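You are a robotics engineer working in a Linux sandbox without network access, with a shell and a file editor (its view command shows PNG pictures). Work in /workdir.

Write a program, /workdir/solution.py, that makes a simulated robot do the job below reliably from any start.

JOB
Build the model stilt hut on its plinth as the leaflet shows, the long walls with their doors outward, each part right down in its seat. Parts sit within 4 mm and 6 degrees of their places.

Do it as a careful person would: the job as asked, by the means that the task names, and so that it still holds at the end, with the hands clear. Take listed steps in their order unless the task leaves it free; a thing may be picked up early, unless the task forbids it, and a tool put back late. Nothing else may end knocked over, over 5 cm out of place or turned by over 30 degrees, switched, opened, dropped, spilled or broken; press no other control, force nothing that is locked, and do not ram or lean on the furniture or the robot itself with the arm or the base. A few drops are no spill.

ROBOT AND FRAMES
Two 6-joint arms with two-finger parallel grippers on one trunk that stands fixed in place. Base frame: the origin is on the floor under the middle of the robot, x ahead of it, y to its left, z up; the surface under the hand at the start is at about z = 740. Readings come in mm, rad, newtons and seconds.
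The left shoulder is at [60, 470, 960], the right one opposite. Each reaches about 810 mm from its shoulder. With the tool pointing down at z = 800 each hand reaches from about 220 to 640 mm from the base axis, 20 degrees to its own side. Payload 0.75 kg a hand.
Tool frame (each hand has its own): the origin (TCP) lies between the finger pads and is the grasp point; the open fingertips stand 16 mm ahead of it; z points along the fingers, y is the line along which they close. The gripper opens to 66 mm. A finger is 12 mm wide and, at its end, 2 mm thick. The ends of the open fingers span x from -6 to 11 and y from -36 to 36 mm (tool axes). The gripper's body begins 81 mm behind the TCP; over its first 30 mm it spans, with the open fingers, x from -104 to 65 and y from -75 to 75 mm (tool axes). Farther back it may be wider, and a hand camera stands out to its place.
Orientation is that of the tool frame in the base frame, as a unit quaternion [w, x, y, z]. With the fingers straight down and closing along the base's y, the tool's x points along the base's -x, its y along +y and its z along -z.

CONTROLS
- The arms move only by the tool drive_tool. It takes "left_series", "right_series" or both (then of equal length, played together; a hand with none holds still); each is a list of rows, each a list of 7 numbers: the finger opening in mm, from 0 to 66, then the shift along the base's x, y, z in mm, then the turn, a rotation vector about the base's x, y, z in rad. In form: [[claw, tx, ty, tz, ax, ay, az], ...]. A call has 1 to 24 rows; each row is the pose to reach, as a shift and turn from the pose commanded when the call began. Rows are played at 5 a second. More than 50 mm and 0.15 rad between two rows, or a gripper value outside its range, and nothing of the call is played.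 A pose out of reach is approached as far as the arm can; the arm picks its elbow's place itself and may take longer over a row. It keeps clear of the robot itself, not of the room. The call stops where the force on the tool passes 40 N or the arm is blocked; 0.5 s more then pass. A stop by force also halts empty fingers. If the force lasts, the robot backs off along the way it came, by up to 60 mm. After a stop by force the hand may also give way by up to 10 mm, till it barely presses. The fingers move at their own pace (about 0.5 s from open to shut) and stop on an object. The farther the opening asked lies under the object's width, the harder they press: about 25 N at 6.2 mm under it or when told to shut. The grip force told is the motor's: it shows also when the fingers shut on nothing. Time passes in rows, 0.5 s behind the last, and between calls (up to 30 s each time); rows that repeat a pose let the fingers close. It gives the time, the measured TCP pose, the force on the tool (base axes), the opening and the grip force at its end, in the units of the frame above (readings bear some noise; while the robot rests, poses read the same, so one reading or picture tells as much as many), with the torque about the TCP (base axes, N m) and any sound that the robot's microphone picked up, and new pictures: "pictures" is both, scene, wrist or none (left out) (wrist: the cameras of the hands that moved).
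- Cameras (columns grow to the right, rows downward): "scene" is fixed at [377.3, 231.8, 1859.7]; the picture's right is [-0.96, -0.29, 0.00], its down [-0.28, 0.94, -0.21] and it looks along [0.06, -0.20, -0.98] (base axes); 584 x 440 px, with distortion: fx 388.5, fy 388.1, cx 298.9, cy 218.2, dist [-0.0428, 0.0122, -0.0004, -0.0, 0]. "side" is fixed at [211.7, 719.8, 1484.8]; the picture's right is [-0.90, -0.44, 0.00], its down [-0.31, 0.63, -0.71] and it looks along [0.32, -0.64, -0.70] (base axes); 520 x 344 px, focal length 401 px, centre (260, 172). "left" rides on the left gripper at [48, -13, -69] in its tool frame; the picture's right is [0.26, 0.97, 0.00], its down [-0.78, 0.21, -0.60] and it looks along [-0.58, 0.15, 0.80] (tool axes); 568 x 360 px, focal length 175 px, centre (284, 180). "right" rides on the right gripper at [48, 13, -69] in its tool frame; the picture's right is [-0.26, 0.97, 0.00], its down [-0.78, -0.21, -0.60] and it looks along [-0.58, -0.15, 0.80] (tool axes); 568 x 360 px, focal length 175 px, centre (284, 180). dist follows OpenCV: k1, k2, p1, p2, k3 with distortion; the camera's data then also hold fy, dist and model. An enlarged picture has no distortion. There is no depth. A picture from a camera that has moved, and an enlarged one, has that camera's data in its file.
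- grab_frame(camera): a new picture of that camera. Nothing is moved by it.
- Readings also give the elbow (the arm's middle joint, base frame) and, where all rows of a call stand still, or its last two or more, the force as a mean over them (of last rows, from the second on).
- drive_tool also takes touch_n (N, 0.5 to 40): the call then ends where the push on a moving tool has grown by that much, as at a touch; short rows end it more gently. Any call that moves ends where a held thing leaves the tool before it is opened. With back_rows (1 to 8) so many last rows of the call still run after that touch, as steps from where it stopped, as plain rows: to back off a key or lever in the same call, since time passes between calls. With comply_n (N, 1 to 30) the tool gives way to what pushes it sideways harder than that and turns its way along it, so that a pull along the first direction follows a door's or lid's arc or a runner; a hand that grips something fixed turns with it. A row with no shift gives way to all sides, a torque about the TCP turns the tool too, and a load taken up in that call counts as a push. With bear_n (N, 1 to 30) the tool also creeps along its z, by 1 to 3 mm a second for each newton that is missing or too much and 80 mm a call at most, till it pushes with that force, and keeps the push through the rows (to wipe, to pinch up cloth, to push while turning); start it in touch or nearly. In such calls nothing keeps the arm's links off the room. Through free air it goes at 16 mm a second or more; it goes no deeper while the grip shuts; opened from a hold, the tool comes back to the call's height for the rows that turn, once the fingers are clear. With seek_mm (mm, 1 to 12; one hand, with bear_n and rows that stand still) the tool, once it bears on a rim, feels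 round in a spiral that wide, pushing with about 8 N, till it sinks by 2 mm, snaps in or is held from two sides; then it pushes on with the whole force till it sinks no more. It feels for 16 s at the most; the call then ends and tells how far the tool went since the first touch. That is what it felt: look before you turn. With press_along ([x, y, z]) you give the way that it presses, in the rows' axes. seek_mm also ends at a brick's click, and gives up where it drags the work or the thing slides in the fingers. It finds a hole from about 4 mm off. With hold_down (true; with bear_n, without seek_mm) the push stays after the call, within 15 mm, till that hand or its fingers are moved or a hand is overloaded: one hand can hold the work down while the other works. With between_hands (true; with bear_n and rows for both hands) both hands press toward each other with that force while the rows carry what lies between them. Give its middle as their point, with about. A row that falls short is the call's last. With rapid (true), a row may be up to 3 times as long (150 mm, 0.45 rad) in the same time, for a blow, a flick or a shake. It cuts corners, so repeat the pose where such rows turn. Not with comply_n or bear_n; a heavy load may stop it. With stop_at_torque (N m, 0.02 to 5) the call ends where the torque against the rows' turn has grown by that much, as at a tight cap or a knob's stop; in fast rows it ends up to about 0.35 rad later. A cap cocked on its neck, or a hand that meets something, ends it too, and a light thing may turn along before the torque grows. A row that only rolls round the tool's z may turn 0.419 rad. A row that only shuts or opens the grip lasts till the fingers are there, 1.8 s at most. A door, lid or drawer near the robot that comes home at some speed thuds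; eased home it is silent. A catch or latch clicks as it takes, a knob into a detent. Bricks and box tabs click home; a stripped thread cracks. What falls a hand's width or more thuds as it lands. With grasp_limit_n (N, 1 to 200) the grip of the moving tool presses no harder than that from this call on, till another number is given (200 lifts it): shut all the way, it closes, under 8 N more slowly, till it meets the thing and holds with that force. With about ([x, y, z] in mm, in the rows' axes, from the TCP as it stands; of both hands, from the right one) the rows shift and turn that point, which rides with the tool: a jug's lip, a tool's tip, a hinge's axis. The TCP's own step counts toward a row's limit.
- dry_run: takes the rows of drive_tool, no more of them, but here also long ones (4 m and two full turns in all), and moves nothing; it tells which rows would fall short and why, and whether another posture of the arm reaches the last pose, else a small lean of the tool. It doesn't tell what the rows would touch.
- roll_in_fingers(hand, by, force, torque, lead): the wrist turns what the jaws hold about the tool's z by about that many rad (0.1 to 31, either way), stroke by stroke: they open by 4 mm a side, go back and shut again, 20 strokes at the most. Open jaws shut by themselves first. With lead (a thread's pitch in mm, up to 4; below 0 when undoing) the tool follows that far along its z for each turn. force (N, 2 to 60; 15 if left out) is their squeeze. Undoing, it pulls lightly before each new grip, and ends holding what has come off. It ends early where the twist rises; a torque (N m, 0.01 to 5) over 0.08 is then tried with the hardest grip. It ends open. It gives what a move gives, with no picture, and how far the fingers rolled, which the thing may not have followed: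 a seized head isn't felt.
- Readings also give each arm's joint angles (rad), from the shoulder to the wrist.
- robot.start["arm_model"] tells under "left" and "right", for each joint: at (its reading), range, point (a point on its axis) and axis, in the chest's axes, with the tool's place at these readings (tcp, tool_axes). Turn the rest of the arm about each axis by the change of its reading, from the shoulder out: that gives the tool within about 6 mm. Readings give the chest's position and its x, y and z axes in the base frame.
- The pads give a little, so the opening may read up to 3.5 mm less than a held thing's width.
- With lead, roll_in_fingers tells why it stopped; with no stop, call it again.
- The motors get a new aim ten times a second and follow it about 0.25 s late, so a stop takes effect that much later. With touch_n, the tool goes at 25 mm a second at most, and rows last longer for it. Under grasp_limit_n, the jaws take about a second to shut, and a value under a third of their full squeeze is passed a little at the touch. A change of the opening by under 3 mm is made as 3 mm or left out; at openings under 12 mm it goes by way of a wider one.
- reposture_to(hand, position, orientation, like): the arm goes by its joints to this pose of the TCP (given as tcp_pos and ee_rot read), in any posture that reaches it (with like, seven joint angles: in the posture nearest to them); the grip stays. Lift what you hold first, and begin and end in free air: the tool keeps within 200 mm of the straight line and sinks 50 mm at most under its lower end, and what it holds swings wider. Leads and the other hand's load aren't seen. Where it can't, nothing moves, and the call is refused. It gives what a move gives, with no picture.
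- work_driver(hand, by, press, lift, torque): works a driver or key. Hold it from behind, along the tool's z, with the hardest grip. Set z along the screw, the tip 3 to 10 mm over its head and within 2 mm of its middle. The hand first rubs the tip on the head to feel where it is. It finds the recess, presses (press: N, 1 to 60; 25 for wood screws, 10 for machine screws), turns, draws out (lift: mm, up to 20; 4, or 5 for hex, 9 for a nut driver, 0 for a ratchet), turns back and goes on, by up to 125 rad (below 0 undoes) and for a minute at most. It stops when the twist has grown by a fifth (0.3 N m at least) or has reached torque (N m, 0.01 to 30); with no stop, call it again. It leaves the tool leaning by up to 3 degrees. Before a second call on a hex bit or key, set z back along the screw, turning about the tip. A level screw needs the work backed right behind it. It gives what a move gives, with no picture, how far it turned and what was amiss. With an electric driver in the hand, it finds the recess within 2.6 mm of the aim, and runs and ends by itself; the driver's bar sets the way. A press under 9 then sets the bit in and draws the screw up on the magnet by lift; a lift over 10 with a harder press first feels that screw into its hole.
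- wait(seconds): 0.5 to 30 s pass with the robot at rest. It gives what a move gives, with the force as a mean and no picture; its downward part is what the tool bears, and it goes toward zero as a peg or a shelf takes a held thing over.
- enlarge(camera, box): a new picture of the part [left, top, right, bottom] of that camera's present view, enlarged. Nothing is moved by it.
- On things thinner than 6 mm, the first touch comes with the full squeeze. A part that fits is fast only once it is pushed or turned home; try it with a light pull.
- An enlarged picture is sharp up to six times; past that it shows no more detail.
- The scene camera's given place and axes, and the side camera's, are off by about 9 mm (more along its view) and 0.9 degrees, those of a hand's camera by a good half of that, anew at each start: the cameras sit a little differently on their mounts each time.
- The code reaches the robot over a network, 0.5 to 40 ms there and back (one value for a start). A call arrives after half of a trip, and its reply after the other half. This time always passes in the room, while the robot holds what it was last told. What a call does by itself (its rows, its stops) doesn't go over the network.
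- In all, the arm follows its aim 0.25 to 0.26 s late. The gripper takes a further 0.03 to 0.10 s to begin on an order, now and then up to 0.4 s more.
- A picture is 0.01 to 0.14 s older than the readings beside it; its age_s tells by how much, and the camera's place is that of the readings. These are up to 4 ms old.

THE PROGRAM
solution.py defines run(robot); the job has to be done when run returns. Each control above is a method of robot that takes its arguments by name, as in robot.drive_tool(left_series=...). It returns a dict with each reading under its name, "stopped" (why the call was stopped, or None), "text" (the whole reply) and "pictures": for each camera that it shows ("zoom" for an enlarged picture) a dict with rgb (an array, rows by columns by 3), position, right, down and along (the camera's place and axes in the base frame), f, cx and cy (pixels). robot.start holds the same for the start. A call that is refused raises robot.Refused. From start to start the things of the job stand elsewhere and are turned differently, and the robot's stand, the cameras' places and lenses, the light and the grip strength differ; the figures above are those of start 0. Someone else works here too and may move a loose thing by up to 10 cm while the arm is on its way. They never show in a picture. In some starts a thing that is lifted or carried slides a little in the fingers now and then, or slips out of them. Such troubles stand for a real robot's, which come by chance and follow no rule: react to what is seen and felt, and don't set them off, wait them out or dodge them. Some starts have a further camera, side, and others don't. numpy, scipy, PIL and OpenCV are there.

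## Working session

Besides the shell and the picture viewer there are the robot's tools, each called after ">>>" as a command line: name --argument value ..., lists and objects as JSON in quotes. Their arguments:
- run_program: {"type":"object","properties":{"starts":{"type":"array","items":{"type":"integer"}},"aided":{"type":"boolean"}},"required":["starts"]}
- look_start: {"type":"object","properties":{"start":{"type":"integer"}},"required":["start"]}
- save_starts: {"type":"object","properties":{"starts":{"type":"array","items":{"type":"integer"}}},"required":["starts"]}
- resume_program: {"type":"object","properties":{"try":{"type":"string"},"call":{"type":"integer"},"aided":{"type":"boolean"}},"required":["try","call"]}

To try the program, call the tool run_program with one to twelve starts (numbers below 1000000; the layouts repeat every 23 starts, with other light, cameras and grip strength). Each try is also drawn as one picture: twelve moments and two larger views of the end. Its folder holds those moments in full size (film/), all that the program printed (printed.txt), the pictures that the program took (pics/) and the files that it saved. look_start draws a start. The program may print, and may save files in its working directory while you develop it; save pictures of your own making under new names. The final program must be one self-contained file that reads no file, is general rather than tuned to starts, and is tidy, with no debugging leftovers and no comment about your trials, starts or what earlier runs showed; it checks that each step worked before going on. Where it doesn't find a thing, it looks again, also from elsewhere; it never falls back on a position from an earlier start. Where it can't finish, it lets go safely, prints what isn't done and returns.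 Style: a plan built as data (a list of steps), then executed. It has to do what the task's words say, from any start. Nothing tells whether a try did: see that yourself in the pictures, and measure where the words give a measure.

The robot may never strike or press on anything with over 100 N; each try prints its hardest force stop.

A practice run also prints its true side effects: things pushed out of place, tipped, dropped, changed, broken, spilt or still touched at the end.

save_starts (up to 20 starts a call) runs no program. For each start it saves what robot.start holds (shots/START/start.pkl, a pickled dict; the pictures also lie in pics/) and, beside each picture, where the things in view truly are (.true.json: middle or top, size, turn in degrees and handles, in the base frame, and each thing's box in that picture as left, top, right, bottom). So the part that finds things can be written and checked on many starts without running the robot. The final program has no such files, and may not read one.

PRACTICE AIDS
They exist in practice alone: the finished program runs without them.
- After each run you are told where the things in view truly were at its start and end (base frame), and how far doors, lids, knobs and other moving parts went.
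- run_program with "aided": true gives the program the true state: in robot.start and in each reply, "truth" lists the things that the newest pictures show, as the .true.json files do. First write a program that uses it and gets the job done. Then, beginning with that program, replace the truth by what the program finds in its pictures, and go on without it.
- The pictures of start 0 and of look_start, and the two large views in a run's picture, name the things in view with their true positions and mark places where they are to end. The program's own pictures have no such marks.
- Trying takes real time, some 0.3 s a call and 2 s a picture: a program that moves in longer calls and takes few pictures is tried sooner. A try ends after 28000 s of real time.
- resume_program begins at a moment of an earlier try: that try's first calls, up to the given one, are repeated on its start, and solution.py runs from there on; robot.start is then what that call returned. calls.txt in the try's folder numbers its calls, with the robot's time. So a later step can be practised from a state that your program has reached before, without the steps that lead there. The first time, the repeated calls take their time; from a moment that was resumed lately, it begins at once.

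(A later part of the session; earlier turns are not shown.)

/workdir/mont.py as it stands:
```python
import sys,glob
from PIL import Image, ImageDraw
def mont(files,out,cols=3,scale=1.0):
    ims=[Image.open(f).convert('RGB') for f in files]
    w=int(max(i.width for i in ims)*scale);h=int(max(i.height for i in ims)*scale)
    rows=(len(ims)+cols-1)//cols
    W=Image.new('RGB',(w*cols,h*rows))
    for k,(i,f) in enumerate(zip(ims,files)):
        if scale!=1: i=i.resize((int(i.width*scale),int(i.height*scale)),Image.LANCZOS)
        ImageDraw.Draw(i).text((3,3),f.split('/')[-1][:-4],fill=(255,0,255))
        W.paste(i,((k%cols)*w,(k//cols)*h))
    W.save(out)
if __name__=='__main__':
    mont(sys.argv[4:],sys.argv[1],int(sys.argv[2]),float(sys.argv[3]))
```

View /workdir/v/a.png

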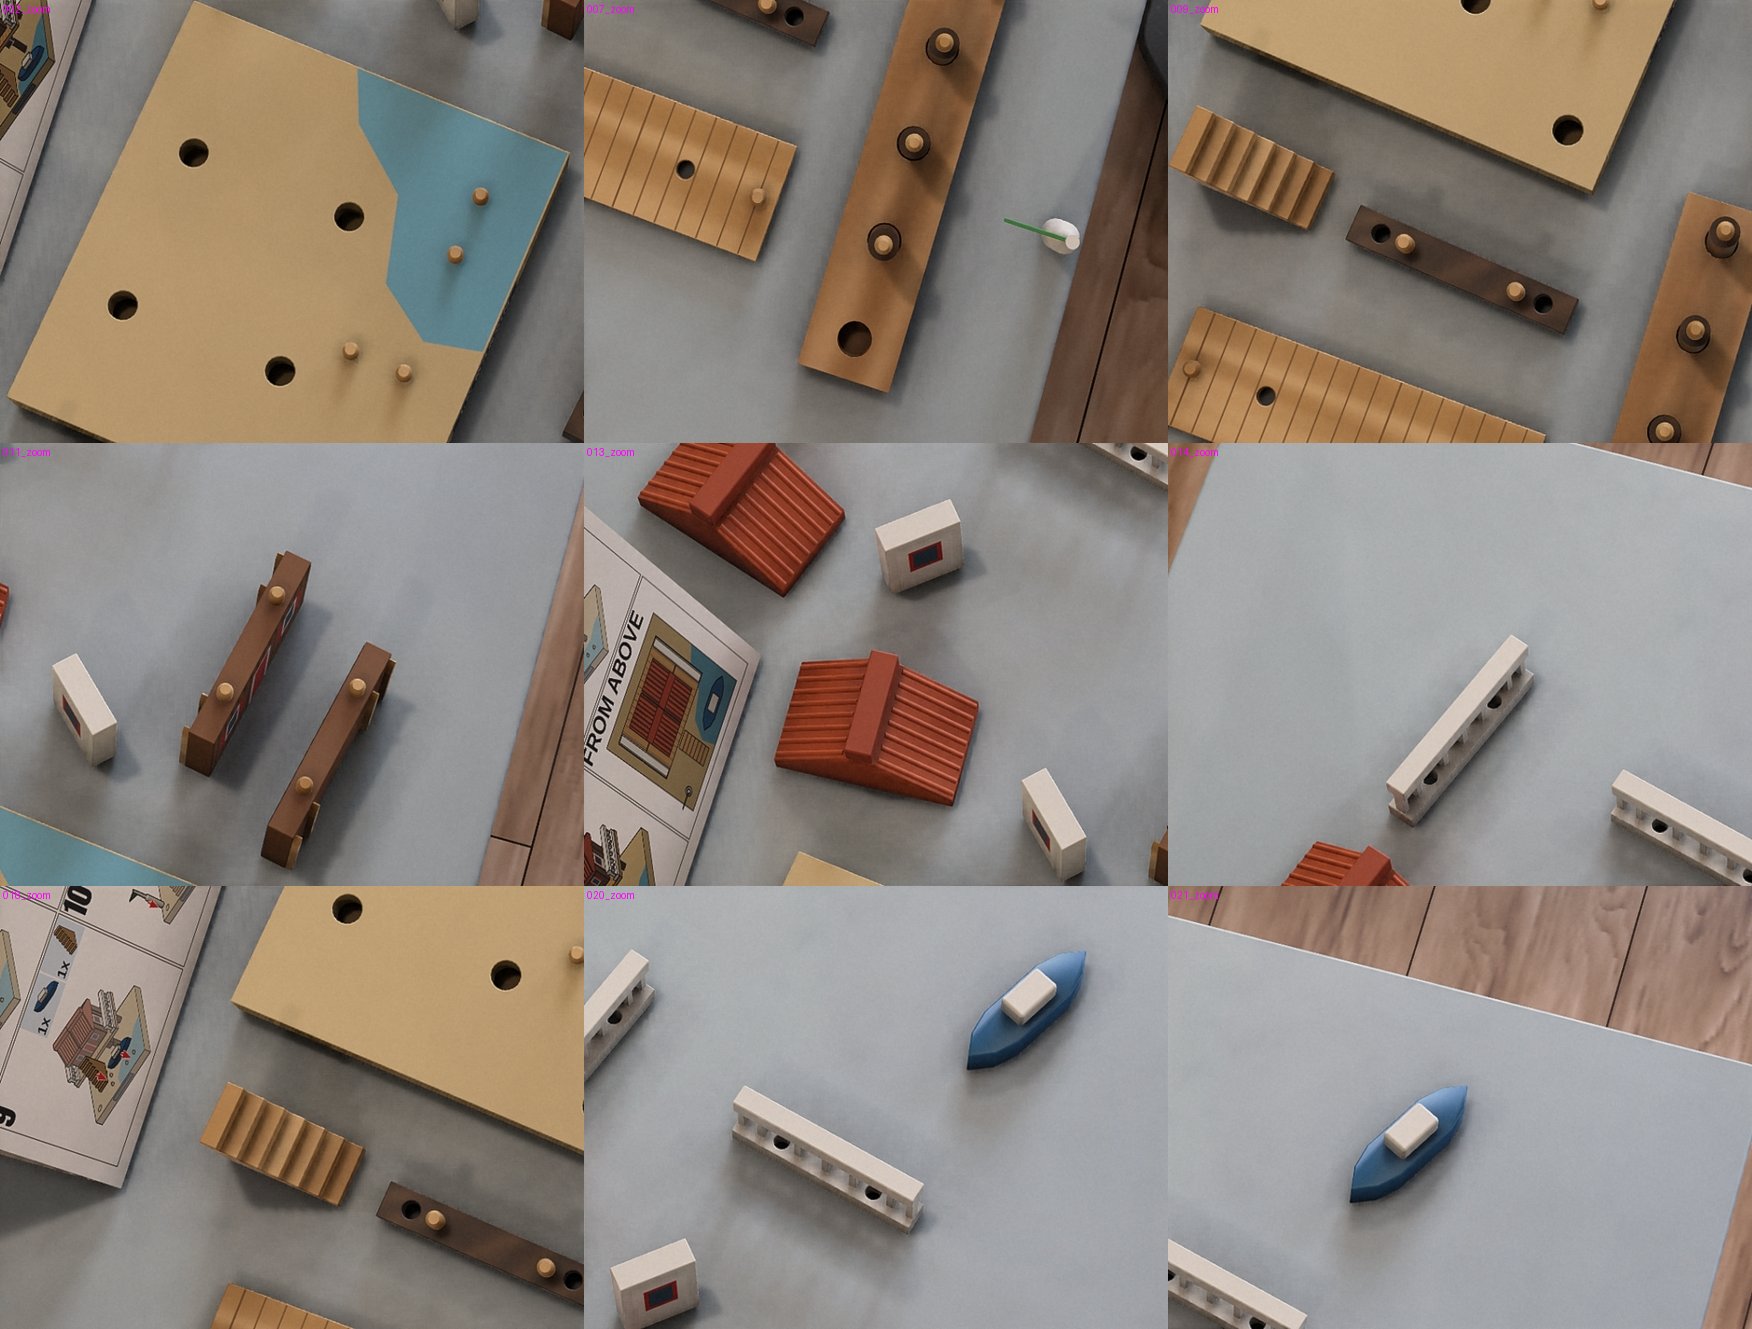

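View /workdir/v/b.png

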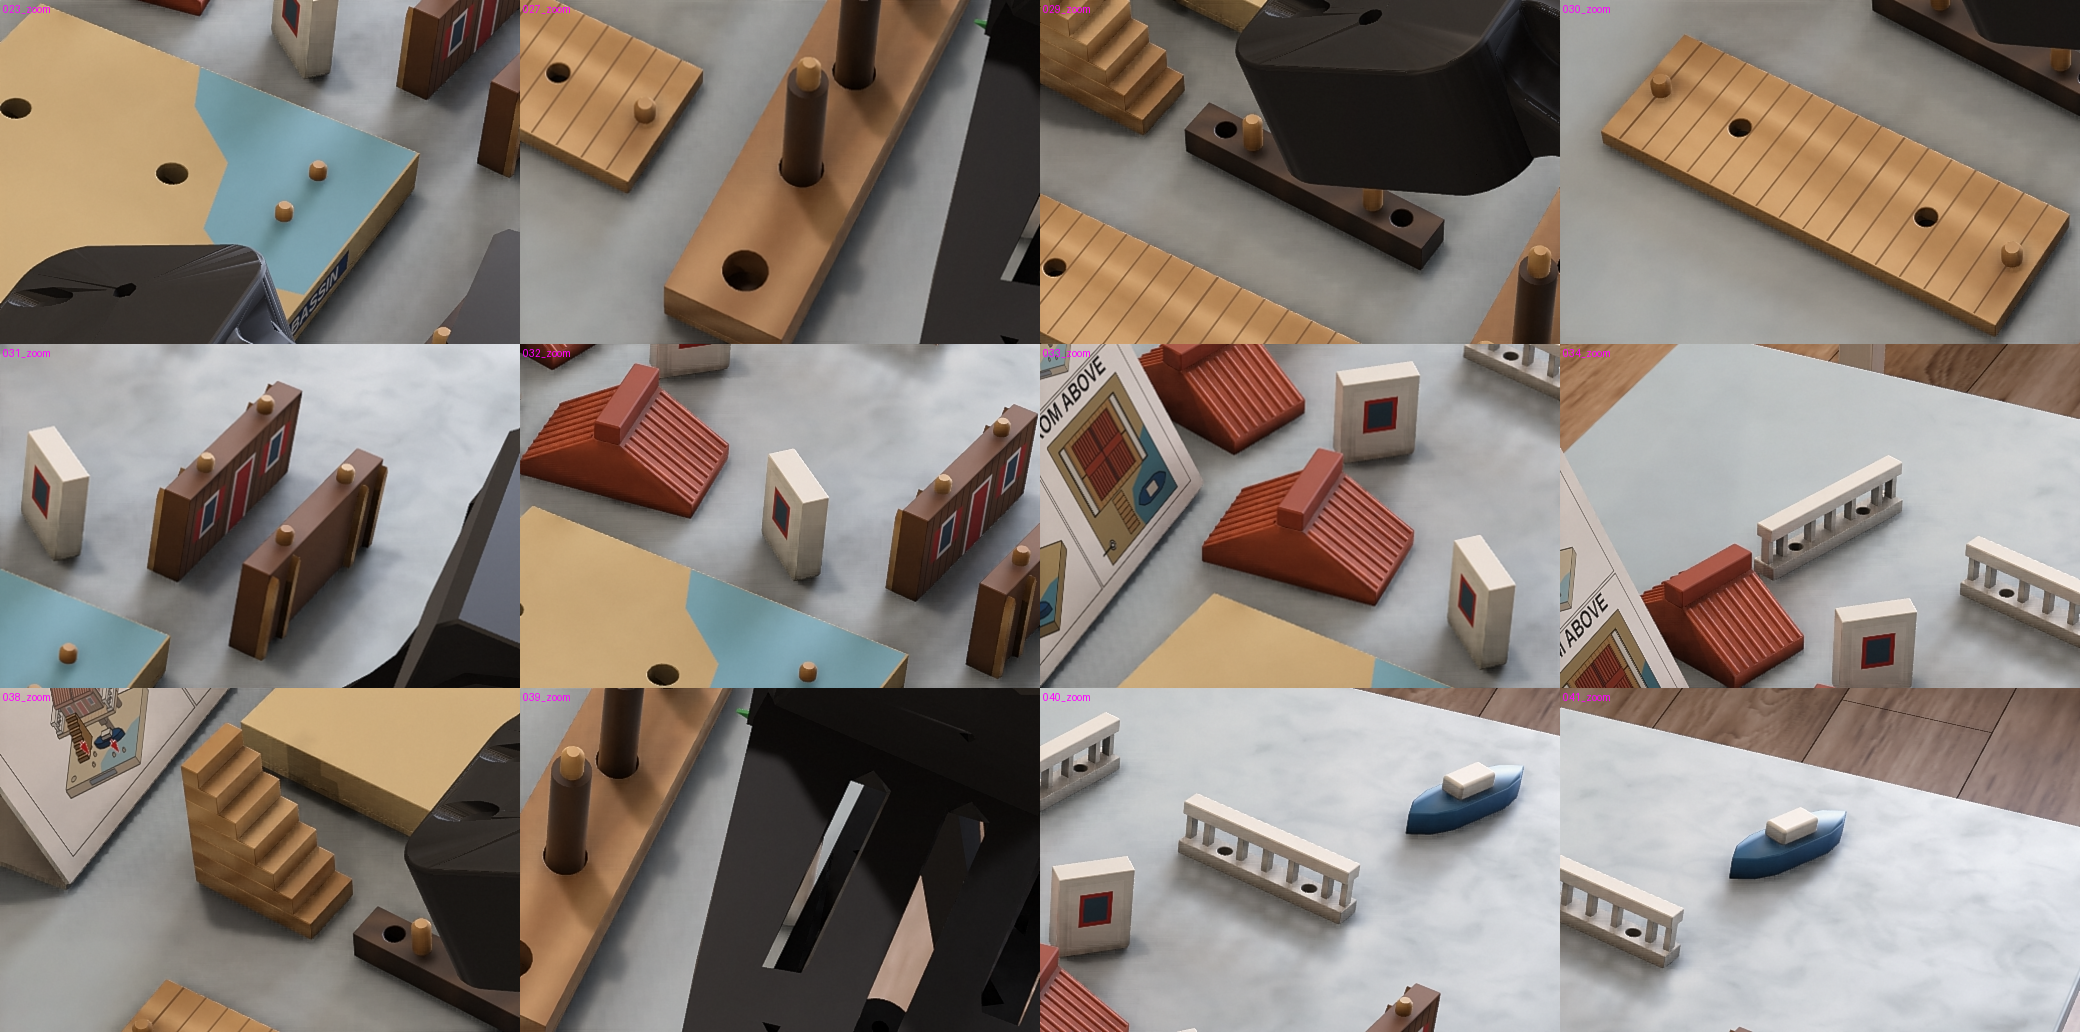

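```bash
mkdir -p /workdir/dev; cd /workdir; cat > dev/kin0.py <<'E'
import numpy as np, pickle, time
from scipy.spatial.transform import Rotation as Rot
def rv(v): return Rot.from_rotvec(v).as_matrix()
def logR(R): return Rot.from_matrix(R).as_rotvec()
def Rz(a): c,s=np.cos(a),np.sin(a); return np.array([[c,-s,0],[s,c,0],[0,0,1.]])
def Ry(a): c,s=np.cos(a),np.sin(a); return np.array([[c,0,s],[0,1.,0],[-s,0,c]])
def Rx(a): c,s=np.cos(a),np.sin(a); return np.array([[1.,0,0],[0,c,-s],[0,s,c]])
def T(R=np.eye(3),p=(0,0,0)):
    M=np.eye(4); M[:3,:3]=R; M[:3,3]=p; return M
SG={'left':-1,'right':1}
def fk(h,q,full=False):
    s=SG[h]; o=np.array([60,-470.*s,960])
    R0=Rz(s*q[0]); R1=R0@Ry(q[1]); e=o+R1@[60,0,300.]
    R2=R1@Ry(q[2]); w=e+R2@[0,0,300.]
    R3=R2@Rz(s*q[3]); R4=R3@Ry(q[4]); R5=R4@Rz(s*q[5])
    p=w+R5@[0,0,199.8]
    if full:
        ax=np.array([s*R0[:,2],R0[:,1],R0[:,1],s*R2[:,2],R3[:,1],s*R5[:,2]]); pt=np.array([o,o,e,w,w,w])
        return T(R5,p),np.vstack([np.cross(ax,p-pt).T,ax.T]),pt
    return T(R5,p)
def ikn(h,M,q):
    q=np.array(q,float)
    for i in range(30):
        F,J,_=fk(h,q,True); e=np.r_[M[:3,3]-F[:3,3],logR(M[:3,:3]@F[:3,:3].T)]
        d=np.linalg.solve(J,e); q+=d*min(1,.3/max(abs(d).max(),1e-9))
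        if abs(d).max()<1e-8: break
    return q
def q6(r,h): q=r[h+'_joint angles']; return np.array(q[:2]+q[3:])
def pose(r,h):
    w,x,y,z=r[h+'_ee_rot']; return T(Rot.from_quat([x,y,z,w]).as_matrix(),r[h+'_tcp_pos'])
def tool(p,az,tilt,spin=0):
    "tool leaning by tilt toward azimuth az"
    return T(Rz(np.radians(az))@Ry(np.pi-np.radians(tilt))@Rz(np.radians(spin)),p)
class Bot:
    def __init__(s,robot):
        s.robot=robot; s.r=robot.start; s.cmd={h:pose(s.r,h) for h in SG}; s.g={h:66 for h in SG}; s.log=[]
    def rows(s,h,Ms,g=None,**k):
        C=s.cmd[h]
        if g is not None: s.g[h]=g
        rows=[[s.g[h],*(M[:3,3]-C[:3,3]),*logR(M[:3,:3]@C[:3,:3].T)] for M in Ms]
        k.setdefault('pictures','none')
        r=s.robot.drive_tool(**{h+'_series':[[float(x) for x in r] for r in rows]},**k)
        s.r=r; s.cmd[h]=Ms[-1].copy()
        if r['stopped']: print('STOP',r['stopped'])
        s.log.append(dict(h=h,cmd=s.cmd[h].copy(),r={k:v for k,v in r.items() if k!='pictures'},pics={c:{a:b for a,b in p.items() if a!='rgb'} for c,p in r.get('pictures',{}).items()}))
        return r
    def go(s,h,M,g=None,step=40,hold=0,**k):
        C=s.cmd[h].copy(); d=M[:3,3]-C[:3,3]; w=logR(M[:3,:3]@C[:3,:3].T)
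        n=max(1,int(np.ceil(max(np.linalg.norm(d)/step,np.linalg.norm(w)/.13))))
        Ms=[T(rv(w*i/n)@C[:3,:3],C[:3,3]+d*i/n) for i in range(1,n+1)]+[M]*hold
        for i in range(0,len(Ms),20): r=s.rows(h,Ms[i:i+20],g,**k)
        return r
    def zoom(s,cam,u,v,k,wh=(568,360)):
        w,h=wh[0]/k/2,wh[1]/k/2
        u=np.clip(u,w,wh[0]-w); v=np.clip(v,h,wh[1]-h)
        return s.robot.enlarge(camera=cam,box=[int(u-w),int(v-h),int(u+w),int(v+h)])['pictures']['zoom']
def proj(c,P):
    d=np.array(P)-c['position']; z=d@c['along']
    return c['cx']+c['f']*(d@c['right'])/z, c['cy']+c['f']*(d@c['down'])/z
E
python3 - <<'E'
import sys; sys.path.insert(0,'dev')
from kin0 import *
for s in range(4):
    d=pickle.load(open(f'shots/{s}/start.pkl','rb'))
    for h in SG:
        a=d['arm_model'][h]['at']; q=np.array(a[:2]+a[3:]); F=fk(h,q)
        c=d['pictures'][h]; C=T(np.array([c['right'],c['down'],c['along']]).T,c['position'])
        X=np.linalg.inv(F)@C
        print(h,np.round(F[:3,3]-d[h+'_tcp_pos'],2),np.round(logR(F[:3,:3]@pose(d,h)[:3,:3].T),4),X[:3,3].round(2),X[:3,:3].T.round(4).tolist())
E
cat > solution.py <<'E'
import sys; sys.path.insert(0,'/workdir/dev')
from kin0 import *
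def run(robot):
    b=Bot(robot)
    b.go('right',tool([250,-470,1050],0,0))
    r=b.go('left',tool([560,60,930],-15,35),pictures='wrist')
    for u in (170,284,398):
        for v in (90,170,250):
            b.zoom('left',u,v,4)
    M=tool([480,60,860],-45,20)
    b.go('left',M)
    for ax in range(3):
        for d in [1,2,3,4,5,6,8,10,12,11,10,9,8,7,6,5,4,3,2,1,0,-2,-4,-6,-8,0]:
            N=M.copy(); N[ax,3]+=d
            r=b.rows('left',[N])
            print(ax,d,np.round(np.array(r['left_tcp_pos'])-M[:3,3],1),np.round(1000*(q6(r,'left')-ikn('left',N,q6(r,'left')))),r['left_contact_force'],r['left_torque'])
    for i in range(4):
        r=robot.wait(seconds=2); print(r['t'],np.round(np.array(r['left_tcp_pos'])-M[:3,3],1))
    pickle.dump(b.log,open('log.pkl','wb'))
E
```

```text
left [ 0.09 -0.36 -0.2 ] [-0.0005  0.0014 -0.0002] [ 47.13 -12.81 -69.05] [[0.2573, 0.9663, 0.0007], [-0.7745, 0.2067, -0.5978], [-0.5779, 0.1531, 0.8016]]
right [ 0.25  0.34 -0.03] [-0.0003  0.0021 -0.    ] [ 47.86  12.92 -70.08] [[-0.2564, 0.9666, -0.0002], [-0.7747, -0.2056, -0.5981], [-0.5782, -0.1532, 0.8014]]
left [ 0.2  -0.38 -0.1 ] [-0.0001  0.0016 -0.0005] [ 47.27 -12.67 -68.92] [[0.2564, 0.9666, -0.0007], [-0.7757, 0.2054, -0.5967], [-0.5767, 0.1535, 0.8024]]
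right [ 0.3   0.31 -0.15] [-0.0004 -0.0006  0.0004] [ 47.89  12.73 -70.36] [[-0.2571, 0.9664, -0.0011], [-0.7756, -0.2069, -0.5964], [-0.5766, -0.1524, 0.8027]]
left [ 0.27 -0.3  -0.2 ] [0.0007 0.0004 0.0002] [ 47.14 -13.11 -68.68] [[0.258, 0.9661, 0.001], [-0.774, 0.2073, -0.5983], [-0.5783, 0.1534, 0.8013]]
right [ 0.13  0.14 -0.28] [0.0011 0.0004 0.001 ] [ 47.76  12.95 -70.38] [[-0.256, 0.9667, -0.0002], [-0.7747, -0.2054, -0.598], [-0.5782, -0.1529, 0.8014]]
left [ 0.14 -0.28 -0.11] [ 0.0011 -0.0006  0.    ] [ 48.17 -13.41 -68.93] [[0.2577, 0.9662, 0.0011], [-0.7744, 0.2073, -0.5977], [-0.5778, 0.1531, 0.8017]]
right [ 0.26  0.16 -0.04] [-0.0012  0.0006  0.0008] [ 47.49  12.66 -70.24] [[-0.2559, 0.9667, 0.0005], [-0.7747, -0.2047, -0.5983], [-0.5782, -0.1535, 0.8013]]
```

>>> run_program --starts '[0]'

```text
start 0: the program ran to its end; ended at 73 s after 94 calls; force stops 0; side effects: none; picture: runs/005_start0/film.png
truly, at the start (base frame, mm): hut plinth middle [528.0, 5.0, 755.0], turned -97.0 degrees; dark stilt middle [375.0, 269.0, 782.0], turned -91.0 degrees; dark stilt middle [375.0, 223.0, 782.0], turned -91.0 degrees; dark stilt middle [374.0, 177.0, 782.0], turned -91.0 degrees; dark stilt middle [373.0, 131.0, 782.0], turned -91.0 degrees; dark beam middle [488.0, 177.0, 754.0], turned -97.0 degrees; deck board middle [517.0, 262.0, 747.0], turned -4.0 degrees; long wall middle [375.0, -175.0, 768.0], turned 78.0 degrees; white end wall middle [498.0, -164.0, 764.0], turned -135.0 degrees; roof half middle [602.0, -194.0, 762.0], turned -87.0 degrees; white railing middle [689.0, -417.0, 756.0], turned 160.0 degrees; dark beam middle [360.0, -13.0, 754.0], turned 170.0 degrees; deck board middle [592.0, 412.0, 747.0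], turned 15.0 degrees; long wall middle [428.0, -211.0, 768.0], turned -101.0 degrees; white end wall middle [607.0, -291.0, 764.0], turned 130.0 degrees; roof half middle [708.0, -296.0, 762.0], turned 72.0 degrees
truly, at the end (base frame, mm): hut plinth middle [528.0, 5.0, 755.0], turned -97.0 degrees; dark stilt middle [375.0, 269.0, 782.0], turned -91.0 degrees; dark stilt middle [375.0, 223.0, 782.0], turned -91.0 degrees; dark stilt middle [374.0, 177.0, 782.0], turned -91.0 degrees; dark stilt middle [373.0, 131.0, 782.0], turned -91.0 degrees; dark beam middle [488.0, 177.0, 754.0], turned -97.0 degrees; deck board middle [517.0, 262.0, 747.0], turned -4.0 degrees; long wall middle [375.0, -175.0, 768.0], turned 78.0 degrees; white end wall middle [498.0, -164.0, 764.0], turned -135.0 degrees; roof half middle [602.0, -194.0, 762.0], turned -87.0 degrees; white railing middle [689.0, -417.0, 756.0], turned 160.0 degrees; dark beam middle [360.0, -13.0, 754.0], turned 170.0 degrees; deck board middle [592.0, 412.0, 747.0], turned 15.0 degrees; long wall middle [428.0, -211.0, 768.0], turned -101.0 degrees; white end wall middle [607.0, -291.0, 764.0], turned 130.0 degrees; roof half middle [708.0, -296.0, 762.0], turned 72.0 degrees
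2.   5. -16.] [8.0, -8.7, 0.4] [0.21, 0.13, 0.0]
2 1 [-2.7  1.2 -7.7] [ -4.  13.   4.  22.   0. -16.] [5.7, -6.3, -2.2] [-0.01, -0.09, -0.02]
2 2 [-2.8  1.3 -7.7] [ -4.  14.   5.  22.  -0. -16.] [5.4, -6.2, -1.8] [-0.09, -0.22, 0.01]
2 3 [-3.   1.5 -7.7] [ -4.  15.   6.  22.  -1. -16.] [4.9, -4.9, -2.2] [-0.11, -0.22, -0.01]
2 4 [-3.1  1.5 -7.7] [ -4.  16.   7.  22.  -3. -16.] [6.0, -5.1, -2.2] [-0.07, -0.23, 0.01]
2 5 [-4.   2.5 -8.3] [ -4.  18.   8.  22.  -0. -16.] [2.7, -3.6, -3.0] [-0.14, -0.26, 0.03]
2 6 [-4.   2.5 -8.1] [ -4.  19.   9.  22.  -3. -16.] [2.6, -2.6, -4.2] [-0.07, -0.17, -0.02]
2 8 [-4.7  3.3 -7.9] [ -4.  22.  12.  22.  -1. -16.] [0.5, -1.3, -5.2] [-0.1, -0.18, -0.01]
2 10 [-5.5  3.9 -8.1] [ -4.  24.  12.  22.  -1. -16.] [0.8, -2.1, -5.1] [-0.14, -0.22, -0.02]
2 12 [-5.6  3.9 -7.1] [ -4.  26.  14.  22.   1. -16.] [-0.6, 0.3, -6.9] [-0.14, -0.18, -0.02]
2 11 [-5.5  3.8 -6.7] [ -4.  24.  10.  22.   4. -16.] [1.6, -2.4, -4.1] [0.05, -0.02, 0.0]
2 10 [-5.2  3.7 -6.3] [ -4.  23.   9.  22.   5. -16.] [9.3, -9.4, -4.4] [0.18, 0.13, 0.0]
2 9 [-5.2  3.6 -6.1] [ -4.  22.   8.  22.   8. -16.] [7.1, -5.8, -3.7] [0.18, 0.13, -0.01]
2 8 [-4.4  3.  -5.6] [ -4.  19.   7.  22.   4. -16.] [6.6, -7.2, -1.6] [0.19, 0.14, 0.01]
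2 7 [-4.1  2.8 -5.4] [ -4.  17.   6.  22.   6. -16.] [6.8, -7.7, -2.5] [0.17, 0.16, 0.05]
2 6 [-3.9  2.4 -5. ] [ -4.  16.   6.  22.   4. -16.] [8.4, -9.1, -0.7] [0.18, 0.17, 0.01]
2 5 [-3.5  2.1 -4.8] [ -4.  15.   5.  22.   4. -16.] [7.7, -7.4, -0.7] [0.16, 0.13, 0.01]
2 4 [-3.   1.9 -5. ] [ -4.  13.   4.  22.   4. -16.] [7.0, -7.2, -0.9] [0.21, 0.09, -0.01]
2 3 [-2.8  1.8 -4.9] [ -4.  12.   3.  22.   6. -16.] [4.3, -4.4, 0.2] [0.2, 0.14, 0.0]
2 2 [-2.6  1.5 -5.1] [ -4.  11.   3.  22.   4. -16.] [8.4, -8.6, 0.0] [0.23, 0.1, -0.01]
2 1 [-2.6  1.6 -5.5] [ -4.   8.   4.  22.   2. -16.] [7.8, -7.2, -0.6] [0.16, 0.14, -0.01]
2 0 [-2.5  1.5 -5.2] [ -4.   6.   4.  22.   3. -18.] [4.9, -5.9, 0.8] [0.2, 0.14, -0.03]
2 -2 [-2.1  1.2 -5.4] [ -4.   4.   4.  22.   5. -18.] [5.9, -5.1, 2.4] [0.21, 0.15, 0.0]
2 -4 [-2.   0.9 -5.7] [ -4.   1.   3.  22.   5. -18.] [4.9, -5.5, 2.7] [0.2, 0.1, -0.01]
2 -6 [-2.1  1.  -6.9] [ -4.  -2.   5.  22.   2. -18.] [5.1, -3.8, 2.2] [0.22, 0.13, -0.01]
2 -8 [-1.8  0.6 -6.9] [ -4.  -5.   3.  22.   3. -18.] [2.8, -3.4, 3.1] [0.21, 0.1, -0.02]
2 0 [-3.6  2.6 -7.9] [ -4.   6.  11.  22.  -0. -18.] [-3.1, 2.7, -2.0] [-0.1, -0.2, 0.01]
65.8 [-3.5  2.5 -7.5]
68.3 [-3.5  2.4 -7.3]
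70.8 [-3.5  2.4 -7.1]
73.4 [-3.4  2.4 -7. ]
```

```bash
cd /workdir; head -54 runs/005_start0/printed.txt | cut -c1-110; f=(runs/005_start0/pics/*.png); echo ${f[@]}; python3 mont.py v/a.png 3 1 runs/005_start0/pics/00[2-9]_left.png runs/005_start0/pics/*zoom.png
```

```text
0 1 [ -3.3   2.8 -13. ] [ -2.  15.  14.  19.  -6. -13.] [7.7, -7.9, -3.9] [-0.06, -0.19, -0.03]
0 2 [ -3.8   3.1 -13. ] [ -1.  12.  19.  19.  -5. -13.] [0.6, -0.1, -3.8] [-0.12, -0.25, -0.01]
0 3 [ -3.2   3.1 -12. ] [ -2.   9.  21.  20.  -4. -13.] [-5.9, 4.2, -3.5] [-0.12, -0.2, -0.01]
0 4 [ -1.9   3.4 -10.4] [ -2.   7.  19.  22.  -2. -17.] [-5.4, 4.6, -3.0] [-0.12, -0.24, -0.03]
0 5 [-0.7  3.1 -8.7] [ -2.   4.  19.  21.  -1. -15.] [-7.2, 6.0, -2.3] [-0.07, -0.22, 0.01]
0 6 [ 0.1  2.5 -7.4] [ -1.   2.  19.  20.  -1. -16.] [-7.2, 5.7, -3.1] [-0.13, -0.23, 0.0]
0 8 [ 3.7  1.8 -3.4] [ -2.  -3.  17.  20.  -2. -15.] [-10.9, 9.7, 0.1] [-0.08, -0.24, -0.02]
0 10 [ 4.8  1.8 -2.2] [ -2.  -8.  20.  21.  -2. -14.] [-11.5, 10.1, 0.6] [-0.07, -0.2, 0.01]
0 12 [ 7.3  2.4 -1.8] [ -4.  -7.  21.  22.  -1. -16.] [-11.7, 10.4, -0.4] [-0.1, -0.23, -0.01]
0 11 [ 7.4  2.3 -1.8] [ -5.  -5.  16.  23.   1. -18.] [-10.6, 9.9, -0.3] [-0.1, -0.22, -0.02]
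0 10 [ 7.4  2.3 -1.8] [ -6.  -2.  11.  23.   3. -19.] [-3.3, 3.7, 0.7] [0.01, -0.01, 0.0]
0 9 [ 7.6  2.2 -1.8] [ -8.   1.   6.  24.   4. -21.] [4.8, -4.9, 1.9] [0.2, 0.19, -0.01]
0 8 [ 7.4  2.4 -2.3] [ -9.   3.   3.  24.   5. -22.] [7.2, -5.6, 1.0] [0.17, 0.21, -0.01]
0 7 [ 6.3  3.  -4.1] [ -8.   6.   3.  25.   3. -23.] [5.8, -5.8, 1.6] [0.16, 0.15, -0.01]
0 6 [ 5.2  3.3 -6.1] [-10.   9.   5.  25.   3. -23.] [7.5, -7.0, 0.4] [0.14, 0.17, 0.0]
0 5 [ 4.1  3.1 -6.5] [ -9.  11.   2.  26.   5. -22.] [8.2, -8.4, -0.4] [0.11, 0.2, 0.01]
0 4 [ 3.9  3.  -6.5] [-10.  14.  -2.  27.   7. -24.] [7.5, -6.6, -0.7] [0.13, 0.18, -0.01]
0 3 [ 1.6  3.1 -9.1] [ -9.  14.   1.  25.   3. -22.] [8.4, -7.8, -1.7] [0.08, 0.19, 0.03]
0 2 [  1.    3.3 -10.2] [-10.  17.   2.  26.   4. -24.] [11.4, -9.3, -1.4] [0.07, 0.24, 0.03]
0 1 [ -0.3   3.9 -11.7] [ -9.  20.   2.  26.   5. -24.] [11.5, -10.1, -2.3] [0.08, 0.21, 0.0]
0 0 [ -1.6   3.4 -12.4] [ -9.  22.  -1.  25.   5. -23.] [12.0, -10.9, -2.7] [0.09, 0.25, -0.01]
0 -2 [ -4.    3.4 -14.4] [ -8.  25.   0.  26.   6. -22.] [14.0, -12.5, -3.8] [0.09, 0.22, 0.03]
0 -4 [ -5.4   4.1 -14.7] [-11.  25.  -0.  26.   4. -25.] [12.5, -11.5, -3.3] [0.09, 0.2, -0.01]
0 -6 [ -8.    3.6 -15.3] [ -9.  26.   1.  25.   4. -23.] [12.8, -13.3, -3.9] [0.13, 0.26, 0.02]
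0 -8 [ -9.9   3.6 -14.6] [-10.  26.  -1.  27.   6. -25.] [13.5, -12.0, -2.9] [0.08, 0.22, 0.03]
0 0 [-5.5  3.8 -9.5] [ -4.   6.  20.  22.  -2. -16.] [-5.4, 5.2, -2.4] [-0.06, -0.23, -0.02]
1 1 [-5.   3.7 -9. ] [ -2.   9.  14.  21.  -0. -16.] [-3.9, 3.2, -1.0] [0.02, -0.1, 0.01]
1 2 [-4.3  4.1 -9.2] [ -3.  11.   9.  23.   2. -17.] [0.3, -1.5, -1.6] [0.08, -0.03, -0.02]
1 3 [-3.8  4.6 -9. ] [ -4.  14.   5.  22.   4. -16.] [0.6, -0.6, -1.3] [0.06, -0.03, -0.04]
1 4 [-3.8  4.7 -8.9] [ -2.  14.   0.  21.   6. -16.] [7.9, -7.3, -0.5] [0.22, 0.08, -0.01]
1 5 [-3.6  5.7 -9.8] [ -2.  16.  -1.  22.   6. -17.] [9.7, -10.1, -1.5] [0.18, 0.12, 0.01]
1 6 [ -3.8   7.3 -11.3] [ -2.  19.   0.  21.   5. -17.] [10.1, -10.1, -1.8] [0.24, 0.13, -0.02]
1 8 [ -4.3   9.4 -14. ] [ -4.  24.  -0.  22.   5. -16.] [11.9, -11.8, -3.6] [0.21, 0.12, -0.04]
1 10 [ -3.3  11.6 -14.4] [ -4.  25.  -2.  22.   6. -18.] [12.2, -13.3, -3.5] [0.2, 0.13, -0.04]
1 12 [ -3.7  13.6 -14.5] [ -3.  25.   0.  23.   5. -18.] [12.8, -12.4, -3.4] [0.23, 0.14, -0.02]
1 11 [ -3.9  13.8 -14.6] [ -4.  23.   7.  24.   3. -20.] [12.3, -11.9, -3.7] [0.23, 0.12, -0.03]
1 10 [ -3.9  13.8 -14.4] [ -6.  20.  11.  24.   1. -22.] [4.7, -3.7, -4.0] [-0.03, -0.09, 0.0]
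1 9 [ -4.   13.8 -14.2] [ -7.  18.  13.  25.  -1. -23.] [-1.4, 1.0, -4.3] [-0.17, -0.18, -0.01]
1 8 [ -3.4  13.3 -13. ] [ -9.  16.  14.  26.   0. -25.] [-3.3, 3.6, -4.3] [-0.18, -0.16, 0.0]
1 7 [ -3.5  12.8 -12.6] [-10.  11.  18.  26.  -2. -23.] [-3.5, 4.1, -3.4] [-0.16, -0.15, 0.01]
1 6 [ -3.4  11.3 -10.9] [ -9.   9.  17.  27.  -2. -24.] [-4.8, 5.6, -3.5] [-0.22, -0.11, 0.03]
1 5 [ -3.4  11.  -10.5] [-11.   6.  20.  28.  -4. -26.] [-4.7, 5.8, -3.8] [-0.21, -0.1, -0.01]
1 4 [-3.7  9.3 -8.8] [ -9.   4.  19.  26.  -3. -21.] [-5.9, 6.2, -1.9] [-0.2, -0.13, 0.06]
1 3 [-3.8  7.7 -6.9] [ -9.   2.  17.  25.   1. -22.] [-7.1, 7.4, -2.5] [-0.19, -0.1, -0.02]
1 2 [-3.6  7.3 -6.4] [-10.  -1.  21.  26.  -1. -24.] [-7.3, 7.2, -2.1] [-0.2, -0.09, 0.06]
1 1 [-2.2  5.4 -3.7] [ -9.  -3.  17.  26.  -0. -23.] [-9.2, 9.9, -0.9] [-0.21, -0.1, 0.01]
1 0 [-2.7  4.  -2.1] [ -9.  -6.  16.  25.  -0. -21.] [-9.7, 8.8, -0.4] [-0.2, -0.11, -0.01]
1 -2 [-2.9  2.2 -2. ] [ -9.  -8.  21.  26.  -2. -24.] [-11.0, 11.8, -0.1] [-0.23, -0.11, 0.01]
1 -4 [-3.1  0.8 -2.2] [ -9.  -9.  23.  26.  -4. -23.] [-9.8, 12.0, 0.5] [-0.2, -0.1, 0.05]
1 -6 [-2.7 -1.4 -2.2] [ -9.  -9.  21.  26.  -4. -23.] [-11.1, 10.9, 1.0] [-0.19, -0.07, 0.01]
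1 -8 [-2.8 -3.6 -2.3] [-10.  -9.  23.  25.  -5. -23.] [-10.0, 10.9, 0.3] [-0.18, -0.1, 0.04]
1 0 [-2.8  0.8 -7.5] [ -4.  13.   0.  22.   5. -16.] [8.0, -8.7, 0.4] [0.21, 0.13, 0.0]
2 1 [-2.7  1.2 -7.7] [ -4.  13.   4.  22.   0. -16.] [5.7, -6.3, -2.2] [-0.01, -0.09, -0.02]
2 2 [-2.8  1.3 -7.7] [ -4.  14.   5.  22.  -0. -16.] [5.4, -6.2, -1.8] [-0.09, -0.22, 0.01]
runs/005_start0/pics/000_left.png runs/005_start0/pics/000_right.png runs/005_start0/pics/000_scene.png runs/005_start0/pics/000_side.png runs/005_start0/pics/002_left.png runs/005_start0/pics/003_zoom.png runs/005_start0/pics/004_zoom.png runs/005_start0/pics/005_zoom.png runs/005_start0/pics/006_zoom.png runs/005_start0/pics/007_zoom.png runs/005_start0/pics/008_zoom.png runs/005_start0/pics/009_zoom.png runs/005_start0/pics/010_zoom.png runs/005_start0/pics/011_zoom.png
```

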